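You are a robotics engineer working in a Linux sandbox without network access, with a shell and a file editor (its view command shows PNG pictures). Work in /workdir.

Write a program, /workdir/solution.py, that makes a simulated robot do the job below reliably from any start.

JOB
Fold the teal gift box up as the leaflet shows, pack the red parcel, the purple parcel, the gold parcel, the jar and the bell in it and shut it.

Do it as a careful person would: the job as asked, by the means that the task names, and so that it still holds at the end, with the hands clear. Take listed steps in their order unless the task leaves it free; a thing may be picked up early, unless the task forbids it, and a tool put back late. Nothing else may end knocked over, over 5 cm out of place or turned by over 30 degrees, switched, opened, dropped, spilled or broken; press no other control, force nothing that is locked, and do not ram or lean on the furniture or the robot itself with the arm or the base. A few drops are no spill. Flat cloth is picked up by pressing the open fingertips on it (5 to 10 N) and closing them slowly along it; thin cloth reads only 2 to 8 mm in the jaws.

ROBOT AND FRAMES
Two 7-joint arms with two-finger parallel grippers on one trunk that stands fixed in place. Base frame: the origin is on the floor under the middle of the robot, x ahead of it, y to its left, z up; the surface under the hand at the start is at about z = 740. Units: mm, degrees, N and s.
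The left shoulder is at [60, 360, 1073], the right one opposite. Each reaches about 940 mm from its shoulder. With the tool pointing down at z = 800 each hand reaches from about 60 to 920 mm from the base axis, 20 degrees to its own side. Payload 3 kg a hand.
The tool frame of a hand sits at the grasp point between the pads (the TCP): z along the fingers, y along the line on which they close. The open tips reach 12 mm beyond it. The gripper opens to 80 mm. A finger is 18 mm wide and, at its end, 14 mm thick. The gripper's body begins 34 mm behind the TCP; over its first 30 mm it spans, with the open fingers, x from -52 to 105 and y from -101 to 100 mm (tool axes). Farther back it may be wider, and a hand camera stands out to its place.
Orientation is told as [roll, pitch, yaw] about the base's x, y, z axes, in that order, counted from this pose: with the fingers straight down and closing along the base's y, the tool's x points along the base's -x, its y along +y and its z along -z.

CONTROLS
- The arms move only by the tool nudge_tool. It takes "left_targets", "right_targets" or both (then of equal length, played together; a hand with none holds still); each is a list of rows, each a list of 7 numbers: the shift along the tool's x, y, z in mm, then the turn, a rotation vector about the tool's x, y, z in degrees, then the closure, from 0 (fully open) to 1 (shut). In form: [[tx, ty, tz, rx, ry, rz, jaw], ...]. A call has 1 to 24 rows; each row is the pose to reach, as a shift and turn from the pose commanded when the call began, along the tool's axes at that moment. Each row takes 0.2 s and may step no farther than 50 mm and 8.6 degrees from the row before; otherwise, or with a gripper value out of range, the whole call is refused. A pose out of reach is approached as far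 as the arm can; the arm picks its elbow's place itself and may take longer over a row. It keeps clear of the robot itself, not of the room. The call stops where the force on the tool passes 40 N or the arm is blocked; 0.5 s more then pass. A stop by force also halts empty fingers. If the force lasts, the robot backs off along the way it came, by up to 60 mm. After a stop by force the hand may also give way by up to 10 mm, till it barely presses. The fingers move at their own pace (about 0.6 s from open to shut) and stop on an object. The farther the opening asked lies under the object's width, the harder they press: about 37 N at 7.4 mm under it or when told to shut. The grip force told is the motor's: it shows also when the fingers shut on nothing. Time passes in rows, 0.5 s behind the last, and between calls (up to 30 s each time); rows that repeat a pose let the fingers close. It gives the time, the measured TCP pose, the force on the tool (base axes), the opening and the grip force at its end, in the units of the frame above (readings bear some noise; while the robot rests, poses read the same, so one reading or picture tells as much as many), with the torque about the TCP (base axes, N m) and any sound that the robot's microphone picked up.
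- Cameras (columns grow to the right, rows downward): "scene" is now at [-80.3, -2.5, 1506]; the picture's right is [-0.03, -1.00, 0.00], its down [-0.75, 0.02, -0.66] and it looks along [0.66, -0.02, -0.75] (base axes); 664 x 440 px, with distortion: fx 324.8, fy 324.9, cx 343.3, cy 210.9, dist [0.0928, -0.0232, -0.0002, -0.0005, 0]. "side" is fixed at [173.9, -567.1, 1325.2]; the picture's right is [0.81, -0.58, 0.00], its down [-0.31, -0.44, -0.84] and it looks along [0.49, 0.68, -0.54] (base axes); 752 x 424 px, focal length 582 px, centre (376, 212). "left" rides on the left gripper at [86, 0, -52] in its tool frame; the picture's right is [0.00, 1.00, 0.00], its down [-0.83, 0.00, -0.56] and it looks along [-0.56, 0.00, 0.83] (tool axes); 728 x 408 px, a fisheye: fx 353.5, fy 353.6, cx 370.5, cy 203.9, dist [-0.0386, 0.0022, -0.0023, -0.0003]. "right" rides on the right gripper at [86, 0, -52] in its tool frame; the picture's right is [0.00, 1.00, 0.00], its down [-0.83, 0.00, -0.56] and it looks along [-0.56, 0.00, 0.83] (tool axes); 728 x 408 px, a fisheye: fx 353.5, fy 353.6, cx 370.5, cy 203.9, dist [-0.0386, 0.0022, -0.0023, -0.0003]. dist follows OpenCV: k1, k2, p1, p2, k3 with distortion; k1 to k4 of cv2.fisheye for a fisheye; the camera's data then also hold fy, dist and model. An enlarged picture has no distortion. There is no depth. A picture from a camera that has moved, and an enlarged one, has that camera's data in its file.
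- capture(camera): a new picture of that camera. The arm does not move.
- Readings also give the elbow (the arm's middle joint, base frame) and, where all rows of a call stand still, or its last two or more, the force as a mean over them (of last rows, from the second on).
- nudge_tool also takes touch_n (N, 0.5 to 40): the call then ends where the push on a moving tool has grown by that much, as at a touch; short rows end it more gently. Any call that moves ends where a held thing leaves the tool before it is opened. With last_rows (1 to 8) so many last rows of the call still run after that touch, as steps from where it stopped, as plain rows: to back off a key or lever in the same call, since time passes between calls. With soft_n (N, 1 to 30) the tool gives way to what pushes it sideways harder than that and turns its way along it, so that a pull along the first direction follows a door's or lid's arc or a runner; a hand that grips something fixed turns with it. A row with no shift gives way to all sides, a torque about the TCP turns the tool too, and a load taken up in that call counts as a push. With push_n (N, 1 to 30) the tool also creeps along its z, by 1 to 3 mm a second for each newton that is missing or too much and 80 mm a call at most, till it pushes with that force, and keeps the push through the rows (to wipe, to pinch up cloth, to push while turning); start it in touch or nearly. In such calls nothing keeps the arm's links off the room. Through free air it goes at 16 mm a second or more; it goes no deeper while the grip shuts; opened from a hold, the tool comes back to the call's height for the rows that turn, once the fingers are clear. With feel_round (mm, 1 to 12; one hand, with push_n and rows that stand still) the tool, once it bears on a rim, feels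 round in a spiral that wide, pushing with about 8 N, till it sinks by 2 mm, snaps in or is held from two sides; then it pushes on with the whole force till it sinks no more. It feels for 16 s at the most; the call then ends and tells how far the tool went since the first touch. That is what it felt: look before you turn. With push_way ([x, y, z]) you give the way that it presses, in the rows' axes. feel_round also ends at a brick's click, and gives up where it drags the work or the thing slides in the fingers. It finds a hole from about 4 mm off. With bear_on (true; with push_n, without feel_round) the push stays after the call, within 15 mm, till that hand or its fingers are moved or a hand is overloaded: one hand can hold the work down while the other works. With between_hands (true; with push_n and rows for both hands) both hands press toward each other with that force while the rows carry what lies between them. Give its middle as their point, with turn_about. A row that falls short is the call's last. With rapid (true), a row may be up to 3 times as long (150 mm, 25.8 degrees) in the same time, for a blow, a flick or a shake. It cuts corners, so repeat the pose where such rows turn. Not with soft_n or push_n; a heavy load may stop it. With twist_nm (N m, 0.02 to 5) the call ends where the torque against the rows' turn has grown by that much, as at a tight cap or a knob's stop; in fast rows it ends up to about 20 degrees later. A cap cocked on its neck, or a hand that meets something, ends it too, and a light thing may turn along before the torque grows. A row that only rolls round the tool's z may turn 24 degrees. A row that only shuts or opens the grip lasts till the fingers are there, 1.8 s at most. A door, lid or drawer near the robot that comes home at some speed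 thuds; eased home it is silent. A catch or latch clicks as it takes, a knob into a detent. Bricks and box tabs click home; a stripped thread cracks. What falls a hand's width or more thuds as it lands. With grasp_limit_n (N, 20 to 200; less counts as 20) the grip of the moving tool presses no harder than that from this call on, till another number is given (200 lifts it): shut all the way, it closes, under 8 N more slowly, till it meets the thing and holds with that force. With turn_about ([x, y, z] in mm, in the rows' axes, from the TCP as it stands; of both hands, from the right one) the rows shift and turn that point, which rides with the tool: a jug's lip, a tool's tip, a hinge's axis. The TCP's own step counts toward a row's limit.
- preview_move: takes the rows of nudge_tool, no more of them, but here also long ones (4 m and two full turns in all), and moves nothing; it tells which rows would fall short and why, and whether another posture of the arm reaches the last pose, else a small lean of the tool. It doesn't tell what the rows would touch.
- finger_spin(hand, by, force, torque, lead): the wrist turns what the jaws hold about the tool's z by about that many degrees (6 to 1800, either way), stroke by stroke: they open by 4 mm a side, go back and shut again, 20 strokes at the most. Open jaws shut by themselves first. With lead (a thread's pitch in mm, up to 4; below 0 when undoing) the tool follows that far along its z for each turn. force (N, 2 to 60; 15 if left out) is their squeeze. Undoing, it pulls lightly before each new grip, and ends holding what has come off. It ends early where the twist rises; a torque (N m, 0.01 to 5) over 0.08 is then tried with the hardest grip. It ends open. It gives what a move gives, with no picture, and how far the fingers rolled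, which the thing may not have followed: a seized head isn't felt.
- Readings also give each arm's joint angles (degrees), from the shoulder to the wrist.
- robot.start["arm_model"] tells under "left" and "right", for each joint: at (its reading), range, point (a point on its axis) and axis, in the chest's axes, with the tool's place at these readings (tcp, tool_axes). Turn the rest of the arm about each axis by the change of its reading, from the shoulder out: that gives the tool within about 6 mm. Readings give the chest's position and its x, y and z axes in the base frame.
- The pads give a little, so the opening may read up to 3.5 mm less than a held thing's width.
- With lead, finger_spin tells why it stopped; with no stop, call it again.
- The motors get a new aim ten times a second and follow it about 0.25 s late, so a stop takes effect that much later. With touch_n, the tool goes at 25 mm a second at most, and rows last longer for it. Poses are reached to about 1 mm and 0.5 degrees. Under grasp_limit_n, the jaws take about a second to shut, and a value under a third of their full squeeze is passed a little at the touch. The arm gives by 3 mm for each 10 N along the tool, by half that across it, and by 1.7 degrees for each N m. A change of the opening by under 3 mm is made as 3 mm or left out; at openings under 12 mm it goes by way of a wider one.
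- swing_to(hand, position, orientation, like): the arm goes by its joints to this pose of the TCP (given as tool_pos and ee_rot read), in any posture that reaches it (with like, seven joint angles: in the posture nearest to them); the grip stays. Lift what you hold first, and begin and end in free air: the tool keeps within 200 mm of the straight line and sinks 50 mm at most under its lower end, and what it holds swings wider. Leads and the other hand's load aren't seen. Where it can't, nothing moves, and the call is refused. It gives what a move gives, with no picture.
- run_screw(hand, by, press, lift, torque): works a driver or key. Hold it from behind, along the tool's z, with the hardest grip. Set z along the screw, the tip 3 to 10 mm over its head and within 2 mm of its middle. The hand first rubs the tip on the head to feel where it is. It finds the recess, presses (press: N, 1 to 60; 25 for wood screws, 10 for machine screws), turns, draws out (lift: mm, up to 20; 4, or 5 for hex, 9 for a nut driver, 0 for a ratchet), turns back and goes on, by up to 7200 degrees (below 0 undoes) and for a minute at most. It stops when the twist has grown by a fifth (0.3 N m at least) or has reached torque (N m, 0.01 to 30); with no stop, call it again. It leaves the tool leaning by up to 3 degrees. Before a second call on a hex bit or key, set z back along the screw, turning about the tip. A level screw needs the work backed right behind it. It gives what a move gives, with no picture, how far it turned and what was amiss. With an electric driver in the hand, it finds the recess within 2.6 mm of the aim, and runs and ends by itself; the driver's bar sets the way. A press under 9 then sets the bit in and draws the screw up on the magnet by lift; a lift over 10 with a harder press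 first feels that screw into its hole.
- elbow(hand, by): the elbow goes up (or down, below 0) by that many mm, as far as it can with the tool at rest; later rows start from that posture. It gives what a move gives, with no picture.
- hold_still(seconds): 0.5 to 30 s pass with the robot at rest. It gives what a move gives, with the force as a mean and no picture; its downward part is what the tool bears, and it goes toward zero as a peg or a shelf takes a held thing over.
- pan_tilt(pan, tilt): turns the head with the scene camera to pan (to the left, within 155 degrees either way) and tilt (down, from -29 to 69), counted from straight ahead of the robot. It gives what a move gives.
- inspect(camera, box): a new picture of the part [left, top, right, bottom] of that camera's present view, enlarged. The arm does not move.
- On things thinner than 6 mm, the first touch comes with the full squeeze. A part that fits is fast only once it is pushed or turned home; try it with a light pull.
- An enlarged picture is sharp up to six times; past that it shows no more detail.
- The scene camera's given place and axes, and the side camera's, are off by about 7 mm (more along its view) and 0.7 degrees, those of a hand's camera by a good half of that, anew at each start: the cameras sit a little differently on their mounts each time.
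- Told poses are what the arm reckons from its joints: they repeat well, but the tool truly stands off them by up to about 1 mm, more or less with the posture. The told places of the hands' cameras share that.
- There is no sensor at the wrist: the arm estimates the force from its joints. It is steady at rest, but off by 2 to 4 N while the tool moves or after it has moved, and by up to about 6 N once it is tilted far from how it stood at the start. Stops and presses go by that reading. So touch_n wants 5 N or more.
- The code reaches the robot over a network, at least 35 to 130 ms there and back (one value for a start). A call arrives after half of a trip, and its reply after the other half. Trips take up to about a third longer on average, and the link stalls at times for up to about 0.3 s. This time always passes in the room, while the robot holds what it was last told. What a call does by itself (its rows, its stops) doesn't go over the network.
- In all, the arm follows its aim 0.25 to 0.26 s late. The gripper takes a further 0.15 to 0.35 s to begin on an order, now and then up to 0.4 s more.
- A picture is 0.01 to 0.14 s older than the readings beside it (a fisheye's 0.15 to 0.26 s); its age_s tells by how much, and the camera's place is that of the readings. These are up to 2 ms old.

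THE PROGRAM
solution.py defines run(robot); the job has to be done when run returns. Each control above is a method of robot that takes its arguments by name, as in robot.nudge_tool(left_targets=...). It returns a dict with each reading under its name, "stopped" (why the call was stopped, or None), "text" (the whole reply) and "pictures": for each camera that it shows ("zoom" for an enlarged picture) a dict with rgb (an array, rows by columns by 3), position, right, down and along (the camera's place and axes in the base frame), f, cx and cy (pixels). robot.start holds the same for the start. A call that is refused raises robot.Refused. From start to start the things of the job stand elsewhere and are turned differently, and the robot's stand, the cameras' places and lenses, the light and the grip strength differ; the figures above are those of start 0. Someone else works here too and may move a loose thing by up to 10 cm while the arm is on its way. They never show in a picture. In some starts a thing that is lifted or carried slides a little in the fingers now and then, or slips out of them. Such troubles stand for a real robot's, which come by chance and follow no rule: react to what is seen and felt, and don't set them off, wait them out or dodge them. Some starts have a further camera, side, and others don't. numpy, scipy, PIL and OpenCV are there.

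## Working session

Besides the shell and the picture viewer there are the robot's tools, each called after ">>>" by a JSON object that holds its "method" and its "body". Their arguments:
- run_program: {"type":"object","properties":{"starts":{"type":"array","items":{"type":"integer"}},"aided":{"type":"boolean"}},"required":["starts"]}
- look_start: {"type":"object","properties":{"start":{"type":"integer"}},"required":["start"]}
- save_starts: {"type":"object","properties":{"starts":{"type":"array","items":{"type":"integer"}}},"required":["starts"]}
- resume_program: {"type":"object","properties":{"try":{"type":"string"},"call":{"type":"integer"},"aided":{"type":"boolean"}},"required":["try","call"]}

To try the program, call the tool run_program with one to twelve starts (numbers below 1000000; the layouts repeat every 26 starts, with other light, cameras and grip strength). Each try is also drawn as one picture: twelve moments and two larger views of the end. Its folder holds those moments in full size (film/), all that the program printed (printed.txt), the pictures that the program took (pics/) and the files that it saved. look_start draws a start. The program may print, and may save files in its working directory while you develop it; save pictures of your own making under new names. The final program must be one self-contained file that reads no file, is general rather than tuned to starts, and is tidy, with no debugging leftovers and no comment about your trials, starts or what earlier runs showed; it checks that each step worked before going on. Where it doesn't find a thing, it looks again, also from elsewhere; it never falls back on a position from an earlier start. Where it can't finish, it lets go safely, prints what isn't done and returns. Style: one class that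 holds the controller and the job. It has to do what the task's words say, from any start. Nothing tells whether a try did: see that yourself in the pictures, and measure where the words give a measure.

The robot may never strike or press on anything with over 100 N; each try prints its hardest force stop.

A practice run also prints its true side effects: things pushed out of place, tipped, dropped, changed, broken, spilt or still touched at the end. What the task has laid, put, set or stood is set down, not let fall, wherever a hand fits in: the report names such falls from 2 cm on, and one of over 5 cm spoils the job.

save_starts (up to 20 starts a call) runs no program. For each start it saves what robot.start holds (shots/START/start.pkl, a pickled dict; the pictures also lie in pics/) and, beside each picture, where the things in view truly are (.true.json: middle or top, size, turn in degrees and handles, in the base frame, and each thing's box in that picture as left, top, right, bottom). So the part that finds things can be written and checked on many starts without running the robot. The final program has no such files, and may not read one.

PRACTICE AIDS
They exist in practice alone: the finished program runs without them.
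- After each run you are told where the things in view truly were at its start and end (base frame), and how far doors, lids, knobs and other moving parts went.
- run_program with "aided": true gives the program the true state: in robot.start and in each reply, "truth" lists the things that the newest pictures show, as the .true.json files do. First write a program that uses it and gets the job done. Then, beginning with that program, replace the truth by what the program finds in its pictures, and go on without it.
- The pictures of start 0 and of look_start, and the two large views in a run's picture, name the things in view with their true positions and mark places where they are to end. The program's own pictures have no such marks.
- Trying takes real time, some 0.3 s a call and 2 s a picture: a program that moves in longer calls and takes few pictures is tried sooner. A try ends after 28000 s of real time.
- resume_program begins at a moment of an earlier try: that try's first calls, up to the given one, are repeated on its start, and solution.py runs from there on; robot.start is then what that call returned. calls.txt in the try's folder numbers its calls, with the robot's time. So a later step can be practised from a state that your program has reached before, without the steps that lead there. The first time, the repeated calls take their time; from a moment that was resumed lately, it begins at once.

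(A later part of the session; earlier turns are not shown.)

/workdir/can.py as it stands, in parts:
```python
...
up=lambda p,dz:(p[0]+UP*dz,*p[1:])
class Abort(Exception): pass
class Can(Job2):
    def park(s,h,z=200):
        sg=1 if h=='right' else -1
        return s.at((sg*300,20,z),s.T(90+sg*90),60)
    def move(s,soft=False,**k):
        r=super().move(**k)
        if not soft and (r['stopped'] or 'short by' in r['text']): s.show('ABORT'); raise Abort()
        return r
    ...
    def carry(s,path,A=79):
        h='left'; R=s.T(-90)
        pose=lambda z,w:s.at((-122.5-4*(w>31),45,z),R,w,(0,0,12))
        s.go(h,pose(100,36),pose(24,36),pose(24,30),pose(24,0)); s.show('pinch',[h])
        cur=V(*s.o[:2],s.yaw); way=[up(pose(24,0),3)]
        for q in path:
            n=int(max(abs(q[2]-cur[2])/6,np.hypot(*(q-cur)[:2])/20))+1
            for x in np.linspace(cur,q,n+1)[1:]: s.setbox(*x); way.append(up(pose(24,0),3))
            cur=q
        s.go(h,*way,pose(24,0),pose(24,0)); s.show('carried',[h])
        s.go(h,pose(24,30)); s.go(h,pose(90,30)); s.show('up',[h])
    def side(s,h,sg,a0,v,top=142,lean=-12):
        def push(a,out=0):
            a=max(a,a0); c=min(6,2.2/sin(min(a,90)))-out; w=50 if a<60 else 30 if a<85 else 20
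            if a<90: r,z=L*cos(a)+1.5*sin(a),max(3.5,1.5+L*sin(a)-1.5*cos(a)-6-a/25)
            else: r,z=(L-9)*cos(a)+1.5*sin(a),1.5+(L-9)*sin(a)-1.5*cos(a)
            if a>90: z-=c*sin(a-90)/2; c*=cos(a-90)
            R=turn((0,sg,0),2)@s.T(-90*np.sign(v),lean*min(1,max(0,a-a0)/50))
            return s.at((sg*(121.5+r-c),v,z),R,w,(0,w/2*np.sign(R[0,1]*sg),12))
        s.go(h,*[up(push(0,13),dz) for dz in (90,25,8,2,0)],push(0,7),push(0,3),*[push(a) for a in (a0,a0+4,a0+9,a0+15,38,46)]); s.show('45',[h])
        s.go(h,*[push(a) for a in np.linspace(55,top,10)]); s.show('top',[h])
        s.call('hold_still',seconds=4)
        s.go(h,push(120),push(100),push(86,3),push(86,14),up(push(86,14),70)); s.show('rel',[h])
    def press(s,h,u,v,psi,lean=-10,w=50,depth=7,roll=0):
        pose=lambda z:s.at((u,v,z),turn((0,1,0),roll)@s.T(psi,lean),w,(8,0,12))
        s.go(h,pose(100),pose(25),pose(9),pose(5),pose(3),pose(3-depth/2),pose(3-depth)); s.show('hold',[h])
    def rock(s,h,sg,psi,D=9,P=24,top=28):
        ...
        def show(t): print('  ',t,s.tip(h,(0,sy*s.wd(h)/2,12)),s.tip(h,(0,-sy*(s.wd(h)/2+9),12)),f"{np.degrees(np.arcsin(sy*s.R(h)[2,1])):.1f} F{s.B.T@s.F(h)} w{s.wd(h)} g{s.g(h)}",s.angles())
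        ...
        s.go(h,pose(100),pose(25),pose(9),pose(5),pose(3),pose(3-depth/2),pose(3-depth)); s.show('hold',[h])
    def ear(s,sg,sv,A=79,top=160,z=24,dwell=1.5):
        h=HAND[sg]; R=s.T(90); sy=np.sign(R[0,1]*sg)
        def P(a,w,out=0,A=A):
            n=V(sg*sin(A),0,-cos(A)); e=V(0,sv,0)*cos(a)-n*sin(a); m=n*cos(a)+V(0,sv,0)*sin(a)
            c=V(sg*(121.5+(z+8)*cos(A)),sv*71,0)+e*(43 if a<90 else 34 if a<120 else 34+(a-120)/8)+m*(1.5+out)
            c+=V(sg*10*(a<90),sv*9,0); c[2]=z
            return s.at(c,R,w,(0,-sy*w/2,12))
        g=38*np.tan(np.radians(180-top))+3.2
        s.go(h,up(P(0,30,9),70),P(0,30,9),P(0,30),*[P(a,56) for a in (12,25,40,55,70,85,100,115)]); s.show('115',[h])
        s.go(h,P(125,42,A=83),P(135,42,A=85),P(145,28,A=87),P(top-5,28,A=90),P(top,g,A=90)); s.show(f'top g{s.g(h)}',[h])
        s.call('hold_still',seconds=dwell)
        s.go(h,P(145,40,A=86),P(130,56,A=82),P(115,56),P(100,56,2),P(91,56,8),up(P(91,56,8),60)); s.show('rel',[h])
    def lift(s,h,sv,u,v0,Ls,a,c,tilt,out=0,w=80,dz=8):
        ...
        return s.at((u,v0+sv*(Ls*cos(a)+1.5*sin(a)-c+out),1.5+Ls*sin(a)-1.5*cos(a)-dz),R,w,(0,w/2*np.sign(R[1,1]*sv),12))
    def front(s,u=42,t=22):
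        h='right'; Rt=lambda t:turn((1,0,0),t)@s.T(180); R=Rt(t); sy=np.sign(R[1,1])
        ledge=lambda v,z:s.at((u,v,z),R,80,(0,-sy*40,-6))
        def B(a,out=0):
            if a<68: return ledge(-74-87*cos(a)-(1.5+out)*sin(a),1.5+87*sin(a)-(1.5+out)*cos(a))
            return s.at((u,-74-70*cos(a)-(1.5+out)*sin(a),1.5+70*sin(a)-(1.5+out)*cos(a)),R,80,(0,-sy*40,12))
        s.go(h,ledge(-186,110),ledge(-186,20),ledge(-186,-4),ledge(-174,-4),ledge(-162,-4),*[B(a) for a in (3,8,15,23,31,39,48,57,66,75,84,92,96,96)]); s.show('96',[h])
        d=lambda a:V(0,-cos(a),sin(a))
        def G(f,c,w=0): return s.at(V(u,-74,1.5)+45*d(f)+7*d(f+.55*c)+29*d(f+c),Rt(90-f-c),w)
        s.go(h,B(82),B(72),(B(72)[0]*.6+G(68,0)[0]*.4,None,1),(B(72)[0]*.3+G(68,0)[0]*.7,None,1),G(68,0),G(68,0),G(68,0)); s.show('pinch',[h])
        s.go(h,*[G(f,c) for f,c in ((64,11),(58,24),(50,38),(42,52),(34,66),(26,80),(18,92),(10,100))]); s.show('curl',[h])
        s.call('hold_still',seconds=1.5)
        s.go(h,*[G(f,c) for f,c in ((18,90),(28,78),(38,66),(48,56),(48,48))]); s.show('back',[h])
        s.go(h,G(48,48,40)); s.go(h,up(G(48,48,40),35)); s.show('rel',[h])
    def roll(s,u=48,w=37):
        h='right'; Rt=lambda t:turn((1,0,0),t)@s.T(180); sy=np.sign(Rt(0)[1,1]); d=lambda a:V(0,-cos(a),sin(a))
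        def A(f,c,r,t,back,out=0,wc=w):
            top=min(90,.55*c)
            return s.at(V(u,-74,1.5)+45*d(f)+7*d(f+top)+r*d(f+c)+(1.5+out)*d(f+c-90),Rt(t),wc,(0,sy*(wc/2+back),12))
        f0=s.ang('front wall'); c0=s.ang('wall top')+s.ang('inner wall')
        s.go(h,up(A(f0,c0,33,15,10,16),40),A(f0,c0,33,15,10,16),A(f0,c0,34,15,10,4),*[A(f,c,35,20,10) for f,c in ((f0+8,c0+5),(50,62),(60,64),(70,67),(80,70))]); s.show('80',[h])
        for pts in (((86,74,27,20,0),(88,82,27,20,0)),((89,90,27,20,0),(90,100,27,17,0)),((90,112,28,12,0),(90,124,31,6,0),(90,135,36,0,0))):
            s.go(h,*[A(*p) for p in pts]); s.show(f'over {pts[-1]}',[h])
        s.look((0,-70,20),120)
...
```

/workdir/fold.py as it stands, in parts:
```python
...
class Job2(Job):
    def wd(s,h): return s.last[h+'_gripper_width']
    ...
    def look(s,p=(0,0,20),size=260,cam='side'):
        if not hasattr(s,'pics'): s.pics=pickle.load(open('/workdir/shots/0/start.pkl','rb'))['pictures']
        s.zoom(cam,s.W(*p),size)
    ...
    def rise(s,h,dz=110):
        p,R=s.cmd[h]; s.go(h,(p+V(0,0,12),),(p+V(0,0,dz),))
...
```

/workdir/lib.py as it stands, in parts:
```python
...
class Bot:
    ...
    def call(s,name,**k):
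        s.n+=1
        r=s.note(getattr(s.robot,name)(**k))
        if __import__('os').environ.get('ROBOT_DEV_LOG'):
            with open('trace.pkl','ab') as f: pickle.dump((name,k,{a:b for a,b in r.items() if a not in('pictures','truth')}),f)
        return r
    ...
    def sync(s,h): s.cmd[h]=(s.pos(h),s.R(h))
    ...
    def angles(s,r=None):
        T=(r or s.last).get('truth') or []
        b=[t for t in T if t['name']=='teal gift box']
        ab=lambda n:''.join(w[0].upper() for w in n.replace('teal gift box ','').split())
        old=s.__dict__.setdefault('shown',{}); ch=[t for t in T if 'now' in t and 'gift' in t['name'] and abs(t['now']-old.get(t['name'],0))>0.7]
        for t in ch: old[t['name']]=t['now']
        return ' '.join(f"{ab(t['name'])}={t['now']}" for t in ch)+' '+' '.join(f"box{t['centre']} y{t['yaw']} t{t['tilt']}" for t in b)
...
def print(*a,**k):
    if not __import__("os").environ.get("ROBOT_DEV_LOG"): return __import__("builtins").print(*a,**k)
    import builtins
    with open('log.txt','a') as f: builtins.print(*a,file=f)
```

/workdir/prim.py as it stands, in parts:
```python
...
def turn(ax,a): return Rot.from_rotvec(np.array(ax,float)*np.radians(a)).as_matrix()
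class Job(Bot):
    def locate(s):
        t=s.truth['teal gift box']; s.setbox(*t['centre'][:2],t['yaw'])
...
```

```bash
cd /workdir; python - <<'E'
s=open('can.py').read()
i=s.index("    def side(s,h,sg,a0,v"); j=s.index("    def press(")
s=s[:i]+'''    def side(s,h,sg,a0,v,top=156,lean=-12):
        def push(a,out=0):
            a=max(a,a0); c=min(6,2.2/sin(min(a,90)))+max(0,a-135)/10-out; w=50 if a<60 else 30 if a<85 else 20
            if a<90: r,z=L*cos(a)+1.5*sin(a),max(3.5,1.5+L*sin(a)-1.5*cos(a)-6-a/25)
            else: r,z=(L-9)*cos(a)+1.5*sin(a),1.5+(L-9)*sin(a)-1.5*cos(a)
            if a>90: z-=c*sin(a-90); c*=cos(a-90)
            R=turn((0,sg,0),2)@s.T(-90*np.sign(v),lean*min(1,max(0,a-a0)/50))
            return s.at((sg*(121.5+r-c),v,z),R,w,(0,w/2*np.sign(R[0,1]*sg),12))
        s.go(h,*[up(push(0,13),dz) for dz in (90,25,8,2,0)],push(0,7),push(0,3),*[push(a) for a in (a0,a0+4,a0+9,a0+15,38,46)]); s.show('45',[h])
        s.go(h,*[push(a) for a in np.linspace(55,136,9)]); s.show('136',[h])
        s.go(h,*[push(a) for a in np.linspace(141,top,4)]); s.show('top',[h])
        s.call('hold_still',seconds=2); s.show('held',[h])
        s.go(h,push(140),push(120),push(102),push(92,3),push(90,14),up(push(90,14),70)); s.show('rel',[h])
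'''+s[j:]
s=s.replace("def ear(s,sg,sv,A=79,","def ear(s,sg,sv,A=87,")
s=s.replace("s.go(h,up(P(0,30,9),70),P(0,30,9),P(0,30),*[P(a,56) for a in (12,25,40,55,70,85,100,115)])","s.go(h,up(P(-15,50,9),70),P(-15,50,9),P(-15,56),*[P(a,56) for a in (0,12,25,40,55,70,85,100,115)])")
s=s.replace("P(125,42,A=83),P(135,42,A=85),P(145,28,A=87)","P(125,42,A=88),P(135,42,A=88),P(145,28,A=89)").replace("P(145,40,A=86),P(130,56,A=82)","P(145,40,A=88),P(130,56)")
s=s.replace("(-122.5-4*(w>31),45,z)","(-121.5-2*(w>31),45,z)")
i=s.index("    def front(s,")
s=s[:i]+'''    def front(s,u=42,t=22):
        h='right'; Rt=lambda t:turn((1,0,0),t)@s.T(180); R=Rt(t); sy=np.sign(R[1,1])
        ledge=lambda v,z:s.at((u,v,z),R,80,(0,-sy*40,-6))
        def B(a,out=0):
            if a<68: return ledge(-74-87*cos(a)-(1.5+out)*sin(a),1.5+87*sin(a)-(1.5+out)*cos(a))
            return s.at((u,-74-70*cos(a)-(1.5+out)*sin(a),1.5+70*sin(a)-(1.5+out)*cos(a)),R,80,(0,-sy*40,12))
        s.go(h,ledge(-186,110),ledge(-186,20),ledge(-186,-4),ledge(-174,-4),ledge(-162,-4),*[B(a) for a in (3,8,15,23,31,39,48,57,66,75,84,92,96,96)]); s.show('96',[h])
        s.go(h,B(84),B(70),B(58),B(48),B(45,8),up(B(45,8),10),ledge(-170,90),ledge(-185,125)); s.show('rel',[h])
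    def roll(s,u=48,w=37):
        h='right'; Rt=lambda t:turn((1,0,0),t)@s.T(180); sy=np.sign(Rt(0)[1,1]); d=lambda a:V(0,-cos(a),sin(a))
        def A(f,c,r,t,back,out=0,wc=w):
            top=min(90,max(c/2,c-12))
            return s.at(V(u,-74,1.5)+45*d(f)+7*d(f+top)+r*d(f+c)+(1.5+out)*d(f+c-90),Rt(t),wc,(0,sy*(wc/2+back),12))
        s.go(h,up(A(45,0,34,5,10,28),55),A(45,0,34,5,10,28),A(45,0,34,5,10,5),*[A(f,8,34,5,10) for f in (55,65,75,83,90)]); s.show('90',[h])
        for pts in (((90,22,34,5,10),(90,34,34,5,10),(90,46,35,5,10)),((90,58,36,8,10),(90,70,36,12,10)),((90,80,27,16,0),(90,90,27,16,0)),((90,100,27,16,0),(90,112,28,12,0)),((90,124,31,6,0),(90,135,36,0,0))):
            s.go(h,*[A(*p,-3) for p in pts]); s.show(f'over {pts[-1]}',[h])
            if s.F(h)[2]>25: raise Abort()
        s.look((0,-70,20),120)
        for wc,z in ((28,17),(20,14),(12,12)):
            s.go(h,s.at((u,-76+wc/2,z),Rt(0),wc,(0,0,12))); s.show(f'w{wc} g{s.g(h)}',[h])
        s.go(h,s.at((u,-70.5,12),Rt(0),0,(0,0,12))); s.show(f'shut g{s.g(h)}',[h])
        s.go(h,s.at((u,-70.5,12),Rt(0),30,(0,0,12))); s.show(f'open',[h])
'''
open('can.py','w').write(s)
E
cat > solution.py <<'E'
import sys,os; sys.path.insert(0,'/workdir'); os.environ['ROBOT_DEV_LOG']='1'
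from can import *
def run(robot):
    print(time.strftime('%T'))
    try: main(Can(robot))
    except Abort: pass
    print(time.strftime('%T'))
def main(s):
    s.locate()
    s.rock('left',-1,-90); s.locate()
    s.go('left',s.at((-150,70,110),s.T(-90,-10),50))
    s.press('right',-25,-58,90,-10,w=0,roll=4,depth=8); s.locate()
    s.side('left',-1,s.ang('left side'),52)
    s.rise('right',110); s.go('right',s.at((-60,-300,200),s.T(90),60)); s.locate()
    s.carry([V(510,180,0),V(490,195,-30),V(475,205,-60),V(480,190,-90)]); s.locate()
    s.move(right=[s.park('right')])
    s.rock('left',1,90); s.locate()
    s.press('left',-55,15,0); s.locate()
    s.side('right',1,s.ang('right side'),-35); s.locate()
    s.ear(1,-1); s.locate(); s.ear(1,1); s.locate()
    s.rise('left',70); s.go('left',s.at((-140,0,110),s.T(45),50))
    s.press('right',55,0,180); s.locate()
    s.ear(-1,1); s.locate(); s.ear(-1,-1); s.locate(); s.look()
    s.rise('right',100); s.sync('right')
    s.move(right=[s.at((120,-150,130),s.T(180),80)],left=[s.at((-80,30,120),s.T(-60),40)]); s.locate()
    s.press('left',-55,40,-60,lean=0,w=40); s.locate()
    s.front(); s.locate(); s.roll(); s.look()
E
```

```text
(no output)
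```

>>> {"method": "run_program", "body": {"starts": [0,26], "aided": true}}

```text
start 0: the program ran to its end; ended at 24 s after 10 calls; force stops 1, the hardest at 40 N; side effects: wish box is still touched; picture: runs/038_start0/film.png
truly, at the start (base frame, mm): teal gift box middle [568.0, 123.0, 741.0], turned 4.0 degrees; red parcel middle [501.0, -100.0, 757.0], turned 152.0 degrees; teal gift box inside top [568.0, 125.0, 743.0], turned 4.0 degrees; purple parcel middle [614.0, -102.0, 757.0], turned -93.0 degrees; gold parcel middle [708.0, -207.0, 757.0], turned -125.0 degrees; jar middle [551.0, -200.0, 756.0], turned 7.0 degrees; bell middle [725.0, -69.0, 757.0], turned 180.0 degrees; teal gift box right back ear middle [705.0, 229.0, 741.0], turned to 0.0 degrees (shut 90.0, open 0.0); red saddle middle [598.0, -345.0, 760.0], turned -5.0 degrees; teal gift box back wall middle [561.0, 220.0, 741.0], turned to -0.0 degrees (shut 90.0, open 0.0); teal gift box right lid wing middle [688.0, 323.0, 741.0], turned to 0.0 degrees (shut 90.0, open 0.0); teal gift box lid middle [555.0, 311.0, 741.0], turned to 0.0 degrees (shut 90.0, open 0.0); teal gift box right side middle [712.0, 133.0, 741.0], turned to 0.0 degrees (shut 90.0, open 0.0); wooden elephant middle [714.0, -452.0, 791.0], turned -86.0 degrees; red wheel with axle middle [598.0, -470.0, 768.0], turned -69.0 degrees; yellow seat middle [503.0, -345.0, 751.0], turned 3.0 degrees
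truly, at the end (base frame, mm): teal gift box middle [591.0, 122.0, 742.0], turned 0.0 degrees; red parcel middle [501.0, -100.0, 757.0], turned 152.0 degrees; teal gift box inside top [591.0, 124.0, 743.0], turned 0.0 degrees; purple parcel middle [614.0, -102.0, 757.0], turned -93.0 degrees; gold parcel middle [708.0, -207.0, 757.0], turned -125.0 degrees; jar middle [551.0, -200.0, 756.0], turned 7.0 degrees; bell middle [725.0, -69.0, 757.0], turned 180.0 degrees; teal gift box left back ear middle [449.0, 217.0, 752.0], turned to 0.2 degrees (shut 90.0, open 0.0); teal gift box left side middle [449.0, 121.0, 752.0], turned to 26.8 degrees (shut 90.0, open 0.0); teal gift box front wall middle [592.0, 25.0, 742.0], turned to 0.5 degrees (shut 90.0, open 0.0); teal gift box wall top middle [592.0, -1.0, 742.0], turned to -0.0 degrees (shut 90.0, open 0.0); teal gift box inner wall middle [592.0, -26.0, 742.0], turned to -0.0 degrees (shut 90.0, open 0.0); teal gift box left front ear middle [450.0, 22.0, 752.0], turned to 0.0 degrees (shut 90.0, open 0.0); teal gift box left lid wing middle [456.0, 312.0, 742.0], turned to 0.1 degrees (shut 90.0, open 0.0); teal gift box back wall middle [590.0, 219.0, 742.0], turned to -0.0 degrees (shut 90.0, open 0.0); teal gift box right front ear middle [736.0, 24.0, 742.0], turned to 0.7 degrees (shut 90.0, open 0.0)
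truly, parts that move: teal gift box right back ear turns from 90 (shut) to 0 (open) degrees: 0 at the start, 0 to 0 on the way, 0 at the end; teal gift box back wall turns from 90 (shut) to 0 (open) degrees: -0 at the start, -0.1 to 0.1 on the way, -0 at the end; teal gift box right lid wing turns from 90 (shut) to 0 (open) degrees: 0 at the start, 0 to 0 on the way, 0 at the end; teal gift box lid turns from 90 (shut) to 0 (open) degrees: 0 at the start, -0.1 to 0 on the way, -0 at the end; teal gift box right side turns from 90 (shut) to 0 (open) degrees: 0 at the start, 0 to 0 on the way, 0 at the end; teal gift box left side turns from 90 (shut) to 0 (open) degrees: 0 at the start, 0 to 41.1 on the way, 26.8 at the end; teal gift box left back ear turns from 90 (shut) to 0 (open) degrees: 0 at the start, 0 to 0.2 on the way, 0.2 at the end; teal gift box left front ear turns from 90 (shut) to 0 (open) degrees: 0 at the start, 0 to 0 on the way, 0 at the end

start 26: the program ran to its end; ended at 53 s after 21 calls; force stops 0; side effects: none; picture: runs/038_start26/film.png
truly, at the start (base frame, mm): teal gift box middle [568.0, 123.0, 741.0], turned 4.0 degrees; red parcel middle [501.0, -100.0, 757.0], turned 152.0 degrees; teal gift box inside top [568.0, 125.0, 743.0], turned 4.0 degrees; purple parcel middle [614.0, -102.0, 757.0], turned -93.0 degrees; gold parcel middle [708.0, -207.0, 757.0], turned -125.0 degrees; jar middle [551.0, -200.0, 756.0], turned 7.0 degrees; bell middle [725.0, -69.0, 757.0], turned 180.0 degrees; red saddle middle [598.0, -345.0, 760.0], turned -5.0 degrees; wooden elephant middle [714.0, -452.0, 791.0], turned -86.0 degrees; red wheel with axle middle [598.0, -470.0, 768.0], turned -69.0 degrees;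 yellow seat middle [503.0, -345.0, 751.0], turned 3.0 degrees; red wheel with axle middle [518.0, -470.0, 768.0], turned -69.0 degrees; teal gift box back wall middle [561.0, 220.0, 741.0], turned to -0.0 degrees (shut 90.0, open 0.0); teal gift box right side middle [712.0, 133.0, 741.0], turned to 0.0 degrees (shut 90.0, open 0.0); teal gift box front wall middle [575.0, 27.0, 741.0], turned to -0.0 degrees (shut 90.0, open 0.0); teal gift box right back ear middle [705.0, 229.0, 741.0], turned to 0.0 degrees (shut 90.0, open 0.0)
truly, at the end (base frame, mm): teal gift box middle [584.0, 123.0, 742.0], turned 0.0 degrees; red parcel middle [501.0, -100.0, 757.0], turned 152.0 degrees; teal gift box inside top [584.0, 125.0, 743.0], turned 0.0 degrees; purple parcel middle [614.0, -102.0, 757.0], turned -93.0 degrees; gold parcel middle [708.0, -207.0, 757.0], turned -125.0 degrees; jar middle [551.0, -200.0, 756.0], turned 7.0 degrees; bell middle [725.0, -69.0, 757.0], turned 180.0 degrees; teal gift box lid middle [583.0, 312.0, 742.0], turned to -0.0 degrees (shut 90.0, open 0.0); teal gift box left lid wing middle [449.0, 314.0, 742.0], turned to 0.0 degrees (shut 90.0, open 0.0); teal gift box lid flap middle [583.0, 399.0, 741.0], turned to 0.0 degrees (shut 90.0, open 0.0); teal gift box back wall middle [583.0, 220.0, 742.0], turned to -0.0 degrees (shut 90.0, open 0.0); teal gift box left back ear middle [440.0, 219.0, 748.0], turned to 0.1 degrees (shut 90.0, open 0.0); teal gift box right front ear middle [728.0, 24.0, 742.0], turned to 0.3 degrees (shut 90.0, open 0.0); teal gift box right lid wing middle [717.0, 315.0, 742.0], turned to 0.0 degrees (shut 90.0, open 0.0); teal gift box right side middle [728.0, 124.0, 742.0], turned to 0.2 degrees (shut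 90.0, open 0.0); teal gift box left side middle [440.0, 123.0, 748.0], turned to 16.5 degrees (shut 90.0, open 0.0)
truly, parts that move: teal gift box back wall turns from 90 (shut) to 0 (open) degrees: -0 at the start, -0.1 to 0.1 on the way, -0 at the end; teal gift box right side turns from 90 (shut) to 0 (open) degrees: 0 at the start, 0 to 0.2 on the way, 0.2 at the end; teal gift box front wall turns from 90 (shut) to 0 (open) degrees: -0 at the start, -0 to 0.2 on the way, 0.2 at the end; teal gift box right back ear turns from 90 (shut) to 0 (open) degrees: 0 at the start, 0 to 0 on the way, 0 at the end; teal gift box left side turns from 90 (shut) to 0 (open) degrees: 0 at the start, 0 to 38 on the way, 16.5 at the end; teal gift box left back ear turns from 90 (shut) to 0 (open) degrees: 0 at the start, 0 to 0.1 on the way, 0.1 at the end; teal gift box left front ear turns from 90 (shut) to 0 (open) degrees: 0 at the start, 0 to 0 on the way, -0 at the end; teal gift box wall top turns from 90 (shut) to 0 (open) degrees: -0 at the start, -0 to -0 on the way, -0 at the end
```

```bash
cd /workdir; ls -d runs/* | tail -2; for d in $(ls -d runs/* | tail -2); do head -1 $d/log.txt; tail -1 $d/log.txt; done; cat $(ls -d runs/* | tail -2 | head -1)/log.txt | cut -c1-210 | grep -v "^   "
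```

```text
runs/038_start0
runs/038_start26
16:19:19
16:19:45
16:19:20
16:20:16
16:19:19
#8 hold: r [-23.5 -51.5  16.7] F[-2.2 -1.2 16.6] w0.0 j[20, -9, 30, -51] ||  box[572.0, 124.0, 741.0] y4.0 t0
#9 45: l [-127.6   53.8   36.6] F[-2.5 -0.1 -1.7] w50.4 j[25, -38, 5, -35] || LS=41.1 box[575.0, 124.0, 742.0] y3.0 t0
  stopped: stopped in row 4 (right hand): the force on the tool passed its limit at 40 N (the readings are from after the stop)
#10 ABORT: l [-126.6   55.2   42.8] F[0.4 0.1 0.7] w20.2 j[31, -35, 4, -39] | r [-21.3 -51.9  17.7] F[ 1.4 -1.4  0.2] w9.8 j[20, -9, 29, -51] || LS=26.8 box[591.0, 122.0, 742.0] y0.0 t0
16:19:45
```

```bash
cd /workdir; cat runs/038_start0/log.txt | cut -c1-210; echo; cat runs/038_start26/log.txt | cut -c1-210; echo; head -14 runs/033_start0/log.txt | cut -c1-210
```

```text
16:19:19
   touch [-169.     0.3    1.1] [-112.4    0.5    3.7] -2.6 F[-4.   2.7 15.5] w47.6 g0.1  box[568.0, 123.0, 741.0] y4.0 t0
   press k2.7 [-166.9   -0.3    0.9] [-112.8   -0.1    3.6] -2.9 F[-3.7  4.3 22.9] w45.1 g2.7  box[568.0, 123.0, 741.0] y4.0 t0
   sq [-166.5   -0.2    0.9] [-112.8   -0.1    3.6] -2.9 F[-3.2  5.3 23. ] w44.8 g14.7  box[568.0, 123.0, 741.0] y4.0 t0
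   18 [-162.7   -0.4   18.1] [-112.4   -0.7    3.2] 16.5 F[-4.4 -0.5 19.9] w43.4 g9.3 LS=22.3 box[568.0, 123.0, 741.0] y4.0 t0
   rocked [-157.9   -0.6   26.7] [-112.4   -0.8    3.8] 26.7 F[-4.9  0.5 22.3] w42.0 g4.4 LS=35.0 box[569.0, 123.0, 741.0] y4.0 t0
   rel [-170.7    0.1   73.2] [-108.9    0.2   70. ] 3.0 F[-0.3 -0.1  0.8] w52.9 g0.1 LS=15.0 box[572.0, 124.0, 741.0] y4.0 t0
#8 hold: r [-23.5 -51.5  16.7] F[-2.2 -1.2 16.6] w0.0 j[20, -9, 30, -51] ||  box[572.0, 124.0, 741.0] y4.0 t0
#9 45: l [-127.6   53.8   36.6] F[-2.5 -0.1 -1.7] w50.4 j[25, -38, 5, -35] || LS=41.1 box[575.0, 124.0, 742.0] y3.0 t0
  stopped: stopped in row 4 (right hand): the force on the tool passed its limit at 40 N (the readings are from after the stop)
#10 ABORT: l [-126.6   55.2   42.8] F[0.4 0.1 0.7] w20.2 j[31, -35, 4, -39] | r [-21.3 -51.9  17.7] F[ 1.4 -1.4  0.2] w9.8 j[20, -9, 29, -51] || LS=26.8 box[591.0, 122.0, 742.0] y0.0 t0
16:19:45

16:19:20
   touch [-168.4    0.     0.6] [-111.8    0.1    3.2] -2.6 F[-0.1  4.5 13.6] w47.7 g0.2  box[568.0, 123.0, 741.0] y4.0 t0
   press k2.6 [-166.5   -0.5    0.4] [-112.3   -0.1    3.1] -2.9 F[-1.9  5.2 22.6] w45.3 g2.9  box[568.0, 123.0, 741.0] y4.0 t0
   sq [-166.3   -0.5    0.4] [-112.4   -0.3    3.1] -2.9 F[-0.9  5.  22. ] w45.0 g14.2  box[568.0, 123.0, 741.0] y4.0 t0
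   18 [-162.7   -0.7   17.5] [-112.5   -0.9    2.5] 16.6 F[-2.   3.4 18.4] w43.4 g8.9 LS=22.2 box[568.0, 123.0, 741.0] y4.0 t0
   rocked [-158.1   -0.7   26.1] [-113.1   -0.9    3.8] 26.4 F[-4.   2.  23.2] w41.2 g11.0 LS=34.4 box[568.0, 123.0, 741.0] y4.0 t0
   rel [-170.     0.4   72.5] [-109.     0.5   69.2] 3.1 F[ 1.4 -0.2 -1.6] w52.1 g0.0 LS=14.6 box[574.0, 125.0, 741.0] y5.0 t0
#8 hold: r [-23.9 -51.5  16.3] F[-9.1 -2.9 15.7] w0.0 j[21, -10, 31, -52] ||  box[574.0, 125.0, 741.0] y5.0 t0
#9 45: l [-127.7   53.2   36.3] F[-5.5  1.2 -1.8] w49.6 j[22, -31, 4, -39] || LS=38.0 box[578.0, 125.0, 742.0] y4.0 t0
#10 136: l [-86.   54.2  37.2] F[ 1.4 -1.   0.6] w19.8 j[30, -28, 5, -46] || LS=16.5 box[586.0, 124.0, 741.0] y0.0 t0
#11 top: l [-78.6  54.2  24.7] F[ 0.3 -0.9 -1.4] w19.8 j[27, -29, 5, -46] ||  box[586.0, 124.0, 741.0] y0.0 t0
#12 held: l [-78.8  54.3  24.8] F[ 0.2 -0.8 -1.5] w19.8 j[27, -29, 5, -46] ||  box[586.0, 124.0, 741.0] y0.0 t0
#13 rel: l [-126.1   55.2  118.6] F[ 0.1  2.1 -2.2] w19.8 j[70, -9, 13, -57] ||  box[585.0, 124.0, 741.0] y0.0 t0
#16 pinch: l [-121.9   44.6   35.5] F[-0.2  1.5 -0.6] w0.0 j[31, -45, 19, -31] ||  box[584.0, 123.0, 742.0] y0.0 t0
#18 carried: l [-121.6   44.4   35.5] F[-0.7 -0.6 -0.9] w0.0 j[43, -56, 28, -134] ||  box[584.0, 123.0, 742.0] y0.0 t0
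#20 up: l [-121.5   44.6  101.9] F[-1.5  1.2 -1.3] w30.1 j[57, -42, 32, -144] ||  box[584.0, 123.0, 742.0] y0.0 t0
  SHORT right hand out of reach, approached as far as the arm can: row 8 (row 8: the arm is stretched; short by 9.0 mm and 2.0 degrees)
#21 ABORT: l [-59.5 188.2 102. ] F[ 1.2  0.4 -0.7] w30.1 j[57, -42, 32, -144] | r [179.4 -94.  200.4] F[-0.6 -0.5 -1.9] w59.8 j[23, -22, 84, -117] ||  box[584.0, 123.0, 742.0] y0.0 t0
16:20:16

   touch [-169.     0.3    1.1] [-112.4    0.5    3.7] -2.6 F[-4.   2.7 15.5] w47.6 g0.1  box[568.0, 123.0, 741.0] y4.0 t0
   press k2.7 [-166.6   -0.3    1. ] [-112.6   -0.1    3.7] -2.9 F[-3.5  4.3 23.1] w45.1 g3.0  box[568.0, 123.0, 741.0] y4.0 t0
   sq [-166.3   -0.4    0.9] [-112.6   -0.2    3.6] -2.9 F[-3.2  5.1 22.6] w44.8 g14.6  box[568.0, 123.0, 741.0] y4.0 t0
   18 [-162.6   -0.3   17.7] [-112.2   -0.6    3.1] 16.2 F[-3.9 -0.7 20.7] w43.4 g9.6 LS=21.8 box[569.0, 123.0, 741.0] y4.0 t0
   rocked [-158.    -0.2   26.7] [-112.4   -0.5    4. ] 26.5 F[-5.4  0.6 23.3] w42.0 g5.2 LS=34.6 box[569.0, 123.0, 741.0] y4.0 t0
   rel [-171.1    0.8   72.7] [-109.6    0.8   69.5] 3.0 F[-0.7 -0.5  1.4] w52.6 g0.2 LS=14.8 box[573.0, 124.0, 741.0] y4.0 t0
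#8 hold: r [-23.6 -51.2  16.7] F[-6.4 -2.  17.5] w0.0 j[20, -9, 30, -51] || LS=14.8 box[574.0, 125.0, 741.0] y4.0 t0
#9 45: l [-127.7   54.    35.9] F[-4.5 -0.4 -1.3] w50.4 j[25, -37, 6, -35] || LS=39.8 box[578.0, 125.0, 742.0] y4.0 t0
#10 top: l [-84.1  54.2  37.7] F[-1.1 -0.   5.5] w20.4 j[32, -34, 7, -43] || LBE=-0.7 LS=134.7 LFE=-0.8 box[580.0, 124.0, 741.0] y2.0 t0
#12 rel: l [-128.5   54.4  118.5] F[-0.2  0.   0.6] w20.2 j[71, -15, 13, -54] || LBE=-1.4 LS=77.4 LFE=-1.4 box[580.0, 124.0, 741.0] y2.0 t0
#15 pinch: l [-122.5   45.1   36.2] F[ 0.4 -0.6  3.5] w2.5 j[33, -47, 19, -27] || LS=90.0 LBE=-1.4 LFE=-1.3 box[577.0, 123.0, 741.0] y2.0 t0
#17 carried: l [-122.9   45.1   36.6] F[-0.1  0.3  1.2] w2.5 j[45, -57, 28, -133] || LS=89.7 LBE=-1.4 LFE=-1.3 box[481.0, 191.0, 742.0] y-90.0 t0
#19 up: l [-122.8   45.1  101.7] F[0.4 0.4 0.4] w29.7 j[59, -43, 33, -143] || LS=77.5 LBE=-1.4 LFE=-1.3 box[481.0, 191.0, 741.0] y-90.0 t0
   touch [169.    0.1   1.3] [111.8  -0.    3.8] -2.5 F[-2.8 -4.6 16.7] w48.2 g1.9  box[481.0, 191.0, 741.0] y-90.0 t0
```

```bash
cd /workdir; cat tools/cl2.py; cat arm.py; python - <<'E'
import json,glob,numpy as np,pickle
E=json.load(open('/workdir/tools/edge.json'))
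print(type(E), list(E.items())[:2] if isinstance(E,dict) else E[:2])
for k in range(26):
    T={}
    for f in glob.glob(f'/workdir/shots/{k}/pics/*.true.json'):
        d=json.load(open(f))
        for t in (d if isinstance(d,list) else d.get('things',d.get('truth',[]))): T[t['name']]=t
    b=T['teal gift box']; c=np.array(b['centre'][:2]); y=np.radians(b['yaw']); u=np.array([np.cos(y),np.sin(y)])
    n=c-140*u; f=c+140*u
    it=np.array([T[x]['centre'][:2] for x in ('red parcel','purple parcel','gold parcel','jar','bell')])
    e=E[str(k)] if isinstance(E,dict) else E[k]
    print(k,c,b['yaw'],'edge',e,'nearL %.0f nearR %.0f farL %.0f farR %.0f'%tuple(np.hypot(*(p-s)) for p in (n,f) for s in (np.array([60,360]),np.array([60,-360]))),'items y max',it[:,1].max(),'x',it[:,0].min(),it[:,0].max())
E
```

```text
exec(open('/workdir/tools/cl.py').read())
for b,arms in ALL:
    Tt=things(b.s); ym=max(Tt[n]['centre'][1] for n in ('red parcel','purple parcel','gold parcel','jar','bell'))
    b.orig=(EDGE[str(b.s)]+15+60,max(ym+255,130),-90); b.setbox(*b.orig)
SUB=(0,1,3,7,12,13,17,19,20,25)
def head(sub=SUB): print(' '*28,*[f'{i:4d}  ' for i in sub])
_t=test
def test(n,L,Rr,sub=SUB,**k): _t(n,L,Rr,sub,**k)
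from lib import *
class Arm:
    def __init__(s,m,chest):
        s.at=np.radians(m['at']); s.rng=np.radians(m['range']); s.pt=np.array(m['point'])+chest; s.ax=np.array(m['axis']); s.ax/=np.linalg.norm(s.ax,axis=1)[:,None]
        s.tcp=np.array(m['tcp'])+chest; s.R=Rot.from_matrix(np.array(m['tool_axes']).T).as_matrix()
        s.K=[np.array([[0,-a[2],a[1]],[a[2],0,-a[0]],[-a[1],a[0],0]]) for a in s.ax]
    def fk(s,q):
        R=np.eye(3); t=np.zeros(3); P=[]; A=[]
        for i in range(7):
            P.append(R@s.pt[i]+t); A.append(R@s.ax[i]); d=q[i]-s.at[i]; K=s.K[i]
            Ri=np.eye(3)+np.sin(d)*K+(1-np.cos(d))*K@K
            t=t+R@(s.pt[i]-Ri@s.pt[i]); R=R@Ri
        return R@s.tcp+t,R@s.R,np.array(P),np.array(A)
    def ik(s,q,p,R,pull=0.0,home=None):
        q=q.copy()
        for it in range(200):
            t,Rt,P,A=s.fk(q)
            e=np.r_[(p-t)/1000,Rot.from_matrix(R@Rt.T).as_rotvec()*0.3]
            n=np.linalg.norm(e)
            if n<3e-4: break
            J=np.vstack([np.cross(A,t-P).T/1000,A.T*0.3]); e*=min(1,0.04/n)
            Ji=J.T@np.linalg.inv(J@J.T+1e-4*np.eye(6))
            dq=Ji@e
            if pull: dq+=(np.eye(7)-Ji@J)@(home-q)*pull*min(1,n/0.04)
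            q=np.clip(q+dq,s.rng[:,0],s.rng[:,1])
        return q,n*1000
    def rods(s,q,inward):
        t,R,P,A=s.fk(q); W=P[4]; f=A[4]*np.sign(A[4]@(W-P[3])); sd=A[5]*inward; z=R[:,2]; x=R[:,0]; y=R[:,1]
        return [(P[0],P[2],65),(P[3]-55*A[3],P[3]+55*A[3],60),(W-350*f,W-190*f,58),(W-180*f+55*sd,W+95*sd,38),(W-5*sd,W+80*sd,52),(W,t-207*z,52),
                (t-250*z,t-150*z,47),(t-128*z-55*y,t-128*z+55*y,42),(t-62*z-78*y,t-62*z+78*y,30),(t-92*z-75*y,t-92*z+75*y,33),
                (t-60*z+90*x,t-100*z+30*x,22),(t-60*z-36*x,t-60*z-36*x,25),(t-10*z-48*y,t-10*z+48*y,20)]
def balls(rods):
    C=[];r=[]
    for a,b,q in rods:
        n=int(np.linalg.norm(b-a)/25)+2; C.append(np.linspace(a,b,n)); r+=[q]*n
    return np.vstack(C),np.array(r)
def gap(A,B):
    return (np.linalg.norm(A[0][:,None]-B[0][None],axis=2)-A[1][:,None]-B[1][None]).min()
<class 'dict'> [('0', 396.0), ('1', 449.0)]
0 [568. 123.] 4.0 edge 396.0 nearL 443 nearR 600 farL 686 farR 814 items y max -69.0 x 501.0 725.0
1 [667. 306.] 4.0 edge 449.0 nearL 472 nearR 806 farL 748 farR 1007 items y max 33.0 x 545.0 867.0
2 [532. 159.] 18.0 edge 351.0 nearL 418 nearR 584 farL 625 farR 826 items y max -79.0 x 437.0 808.0
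3 [545. 219.] 3.0 edge 297.0 nearL 376 nearR 668 farL 639 farR 857 items y max -67.0 x 388.0 721.0
4 [588. 320.] -1.0 edge 378.0 nearL 390 nearR 785 farL 669 farR 951 items y max 37.0 x 481.0 761.0
5 [567. 217.] 20.0 edge 389.0 nearL 421 nearR 649 farL 646 farR 893 items y max -26.0 x 431.0 775.0
6 [618. 169.] 3.0 edge 387.0 nearL 463 nearR 669 farL 722 farR 880 items y max -56.0 x 496.0 847.0
7 [666. 207.] -28.0 edge 491.0 nearL 490 nearR 796 farL 762 farR 885 items y max -95.0 x 559.0 894.0
8 [702. 175.] 4.0 edge 440.0 nearL 539 nearR 727 farL 801 farR 953 items y max -60.0 x 520.0 843.0
9 [598. 191.] 27.0 edge 408.0 nearL 474 nearR 639 farL 671 farR 904 items y max -41.0 x 444.0 757.0
10 [603. 225.] 27.0 edge 394.0 nearL 463 nearR 668 farL 672 farR 931 items y max -95.0 x 483.0 748.0
11 [643. 151.] 8.0 edge 448.0 nearL 500 nearR 663 farL 746 farR 896 items y max -58.0 x 519.0 903.0
12 [601. 323.] 14.0 edge 387.0 nearL 411 nearR 765 farL 677 farR 986 items y max 47.0 x 496.0 817.0
13 [402. 179.] 19.0 edge 211.0 nearL 309 nearR 536 farL 493 farR 753 items y max -54.0 x 253.0 625.0
14 [557. 154.] 14.0 edge 387.0 nearL 434 nearR 601 farL 656 farR 837 items y max -122.0 x 520.0 820.0
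15 [712. 212.] 17.0 edge 449.0 nearL 551 nearR 742 farL 793 farR 997 items y max -11.0 x 594.0 812.0
16 [494. 215.] -5.0 edge 356.0 nearL 323 nearR 657 farL 595 farR 803 items y max -41.0 x 416.0 771.0
17 [674. 111.] 7.0 edge 446.0 nearL 544 nearR 657 farL 788 farR 897 items y max -176.0 x 553.0 788.0
18 [629. 172.] 28.0 edge 445.0 nearL 513 nearR 645 farL 703 farR 915 items y max -26.0 x 530.0 772.0
19 [709. 256.] 23.0 edge 486.0 nearL 544 nearR 765 farL 779 farR 1027 items y max 6.0 x 578.0 787.0
20 [716. 222.] -1.0 edge 548.0 nearL 534 nearR 780 farL 808 farR 985 items y max -84.0 x 613.0 885.0
21 [656. 169.] -29.0 edge 428.0 nearL 489 nearR 762 farL 764 farR 854 items y max -71.0 x 526.0 792.0
22 [624. 137.] 13.0 edge 398.0 nearL 498 nearR 632 farL 726 farR 877 items y max -138.0 x 443.0 789.0
23 [633. 214.] 22.0 edge 400.0 nearL 486 nearR 684 farL 709 farR 941 items y max -67.0 x 481.0 815.0
24 [567. 182.] 1.0 edge 385.0 nearL 409 nearR 653 farL 670 farR 846 items y max -56.0 x 500.0 770.0
25 [573. 236.] -13.0 edge 341.0 nearL 388 nearR 732 farL 668 farR 860 items y max 36.0 x 398.0 708.0
```

```bash
cd /workdir
cat >> can.py <<'E'
    def ratchet(s,h,sg,psi,D=9,P=22):
        H=V(sg*121.5,0,0); e=V(sg,0,0); ax=np.cross(UP,e); R1=s.T(psi); sy=np.sign(R1[:,1]@e)
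        def inner(z,w,phi,wc=None): return s.at(H-e*D+UP*z,turn(ax,-phi)@R1,w if wc is None else wc,(0,-sy*(w/2+9),12))
        def show(t): print('  ',t,s.tip(h,(0,sy*s.wd(h)/2,12)),s.tip(h,(0,-sy*(s.wd(h)/2+9),12)),f"{np.degrees(np.arcsin(sy*s.R(h)[2,1])):.1f} F{s.B.T@s.F(h)} w{s.wd(h)} g{s.g(h)}",s.angles())
        w=L+4
        s.go(h,*[inner(z,w,-2) for z in (70,30,12,7,5,3.5,2,0,-2)]); show('touch')
        zt=s.tip(h,(0,-sy*(w/2+9),12))[2]; k=np.clip(s.F(h)[2]/(zt+2),1.8,3); zi=zt-P/k
        for n,wc in enumerate((42,39.5,34)):
            if n==2:
                s.go(h,inner(zt-1,w,-2),inner(zt-1,40,-2,wc),inner(zt-1,wc,-2)); show('ledge')
                if s.g(h)<9: break
            else: s.go(h,inner(zi,w,-2),inner(zi,wc+3,-2,wc),step=4); show('sq')
            for phi in (-2,9,20,31):
                if phi>0: s.go(h,inner(zi,s.wd(h)+1,phi,wc),turn=4); show(f'ph{phi}')
                for i in range(3 if phi<0 else phi<30):
                    if s.g(h)>(11 if phi<0 else 8): break
                    wc-=3.2; s.go(h,(None,None,J(wc))); show('sq')
            s.call('hold_still',seconds=1)
            w=48
            s.go(h,inner(zi+3,w,31),inner(zi+3,w,31),inner(zi+3,w,3),inner(zi+3,w,-2)); show('back')
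        s.go(h,inner(zt,20,-1,20),inner(zt+1,8,0,0),inner(zt+1,6,0,0)); show('shut')
E
cat > solution.py <<'E'
import sys,os; sys.path.insert(0,'/workdir'); os.environ['ROBOT_DEV_LOG']='1'
from can import *
def run(robot):
    try: main(Can(robot))
    except Abort: pass
def main(s):
    s.locate()
    s.ratchet('left',-1,-90); s.locate()
E
cat > q <<'E'
#!/bin/bash
# logs of all starts of the last run: ./q [width] [grep pattern]
n=$(ls /workdir/runs | tail -1 | cut -d_ -f1); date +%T
for d in /workdir/runs/${n}_*; do echo "== $(basename $d)"; grep -E "${2:-.}" $d/log.txt 2>/dev/null | sed 's/  */ /g; s/\.0\([],]\)/\1/g' | cut -c1-${1:-220}; tail -3 $d/printed.txt | cut -c1-200; done
E
chmod +x q
```

```text
(no output)
```

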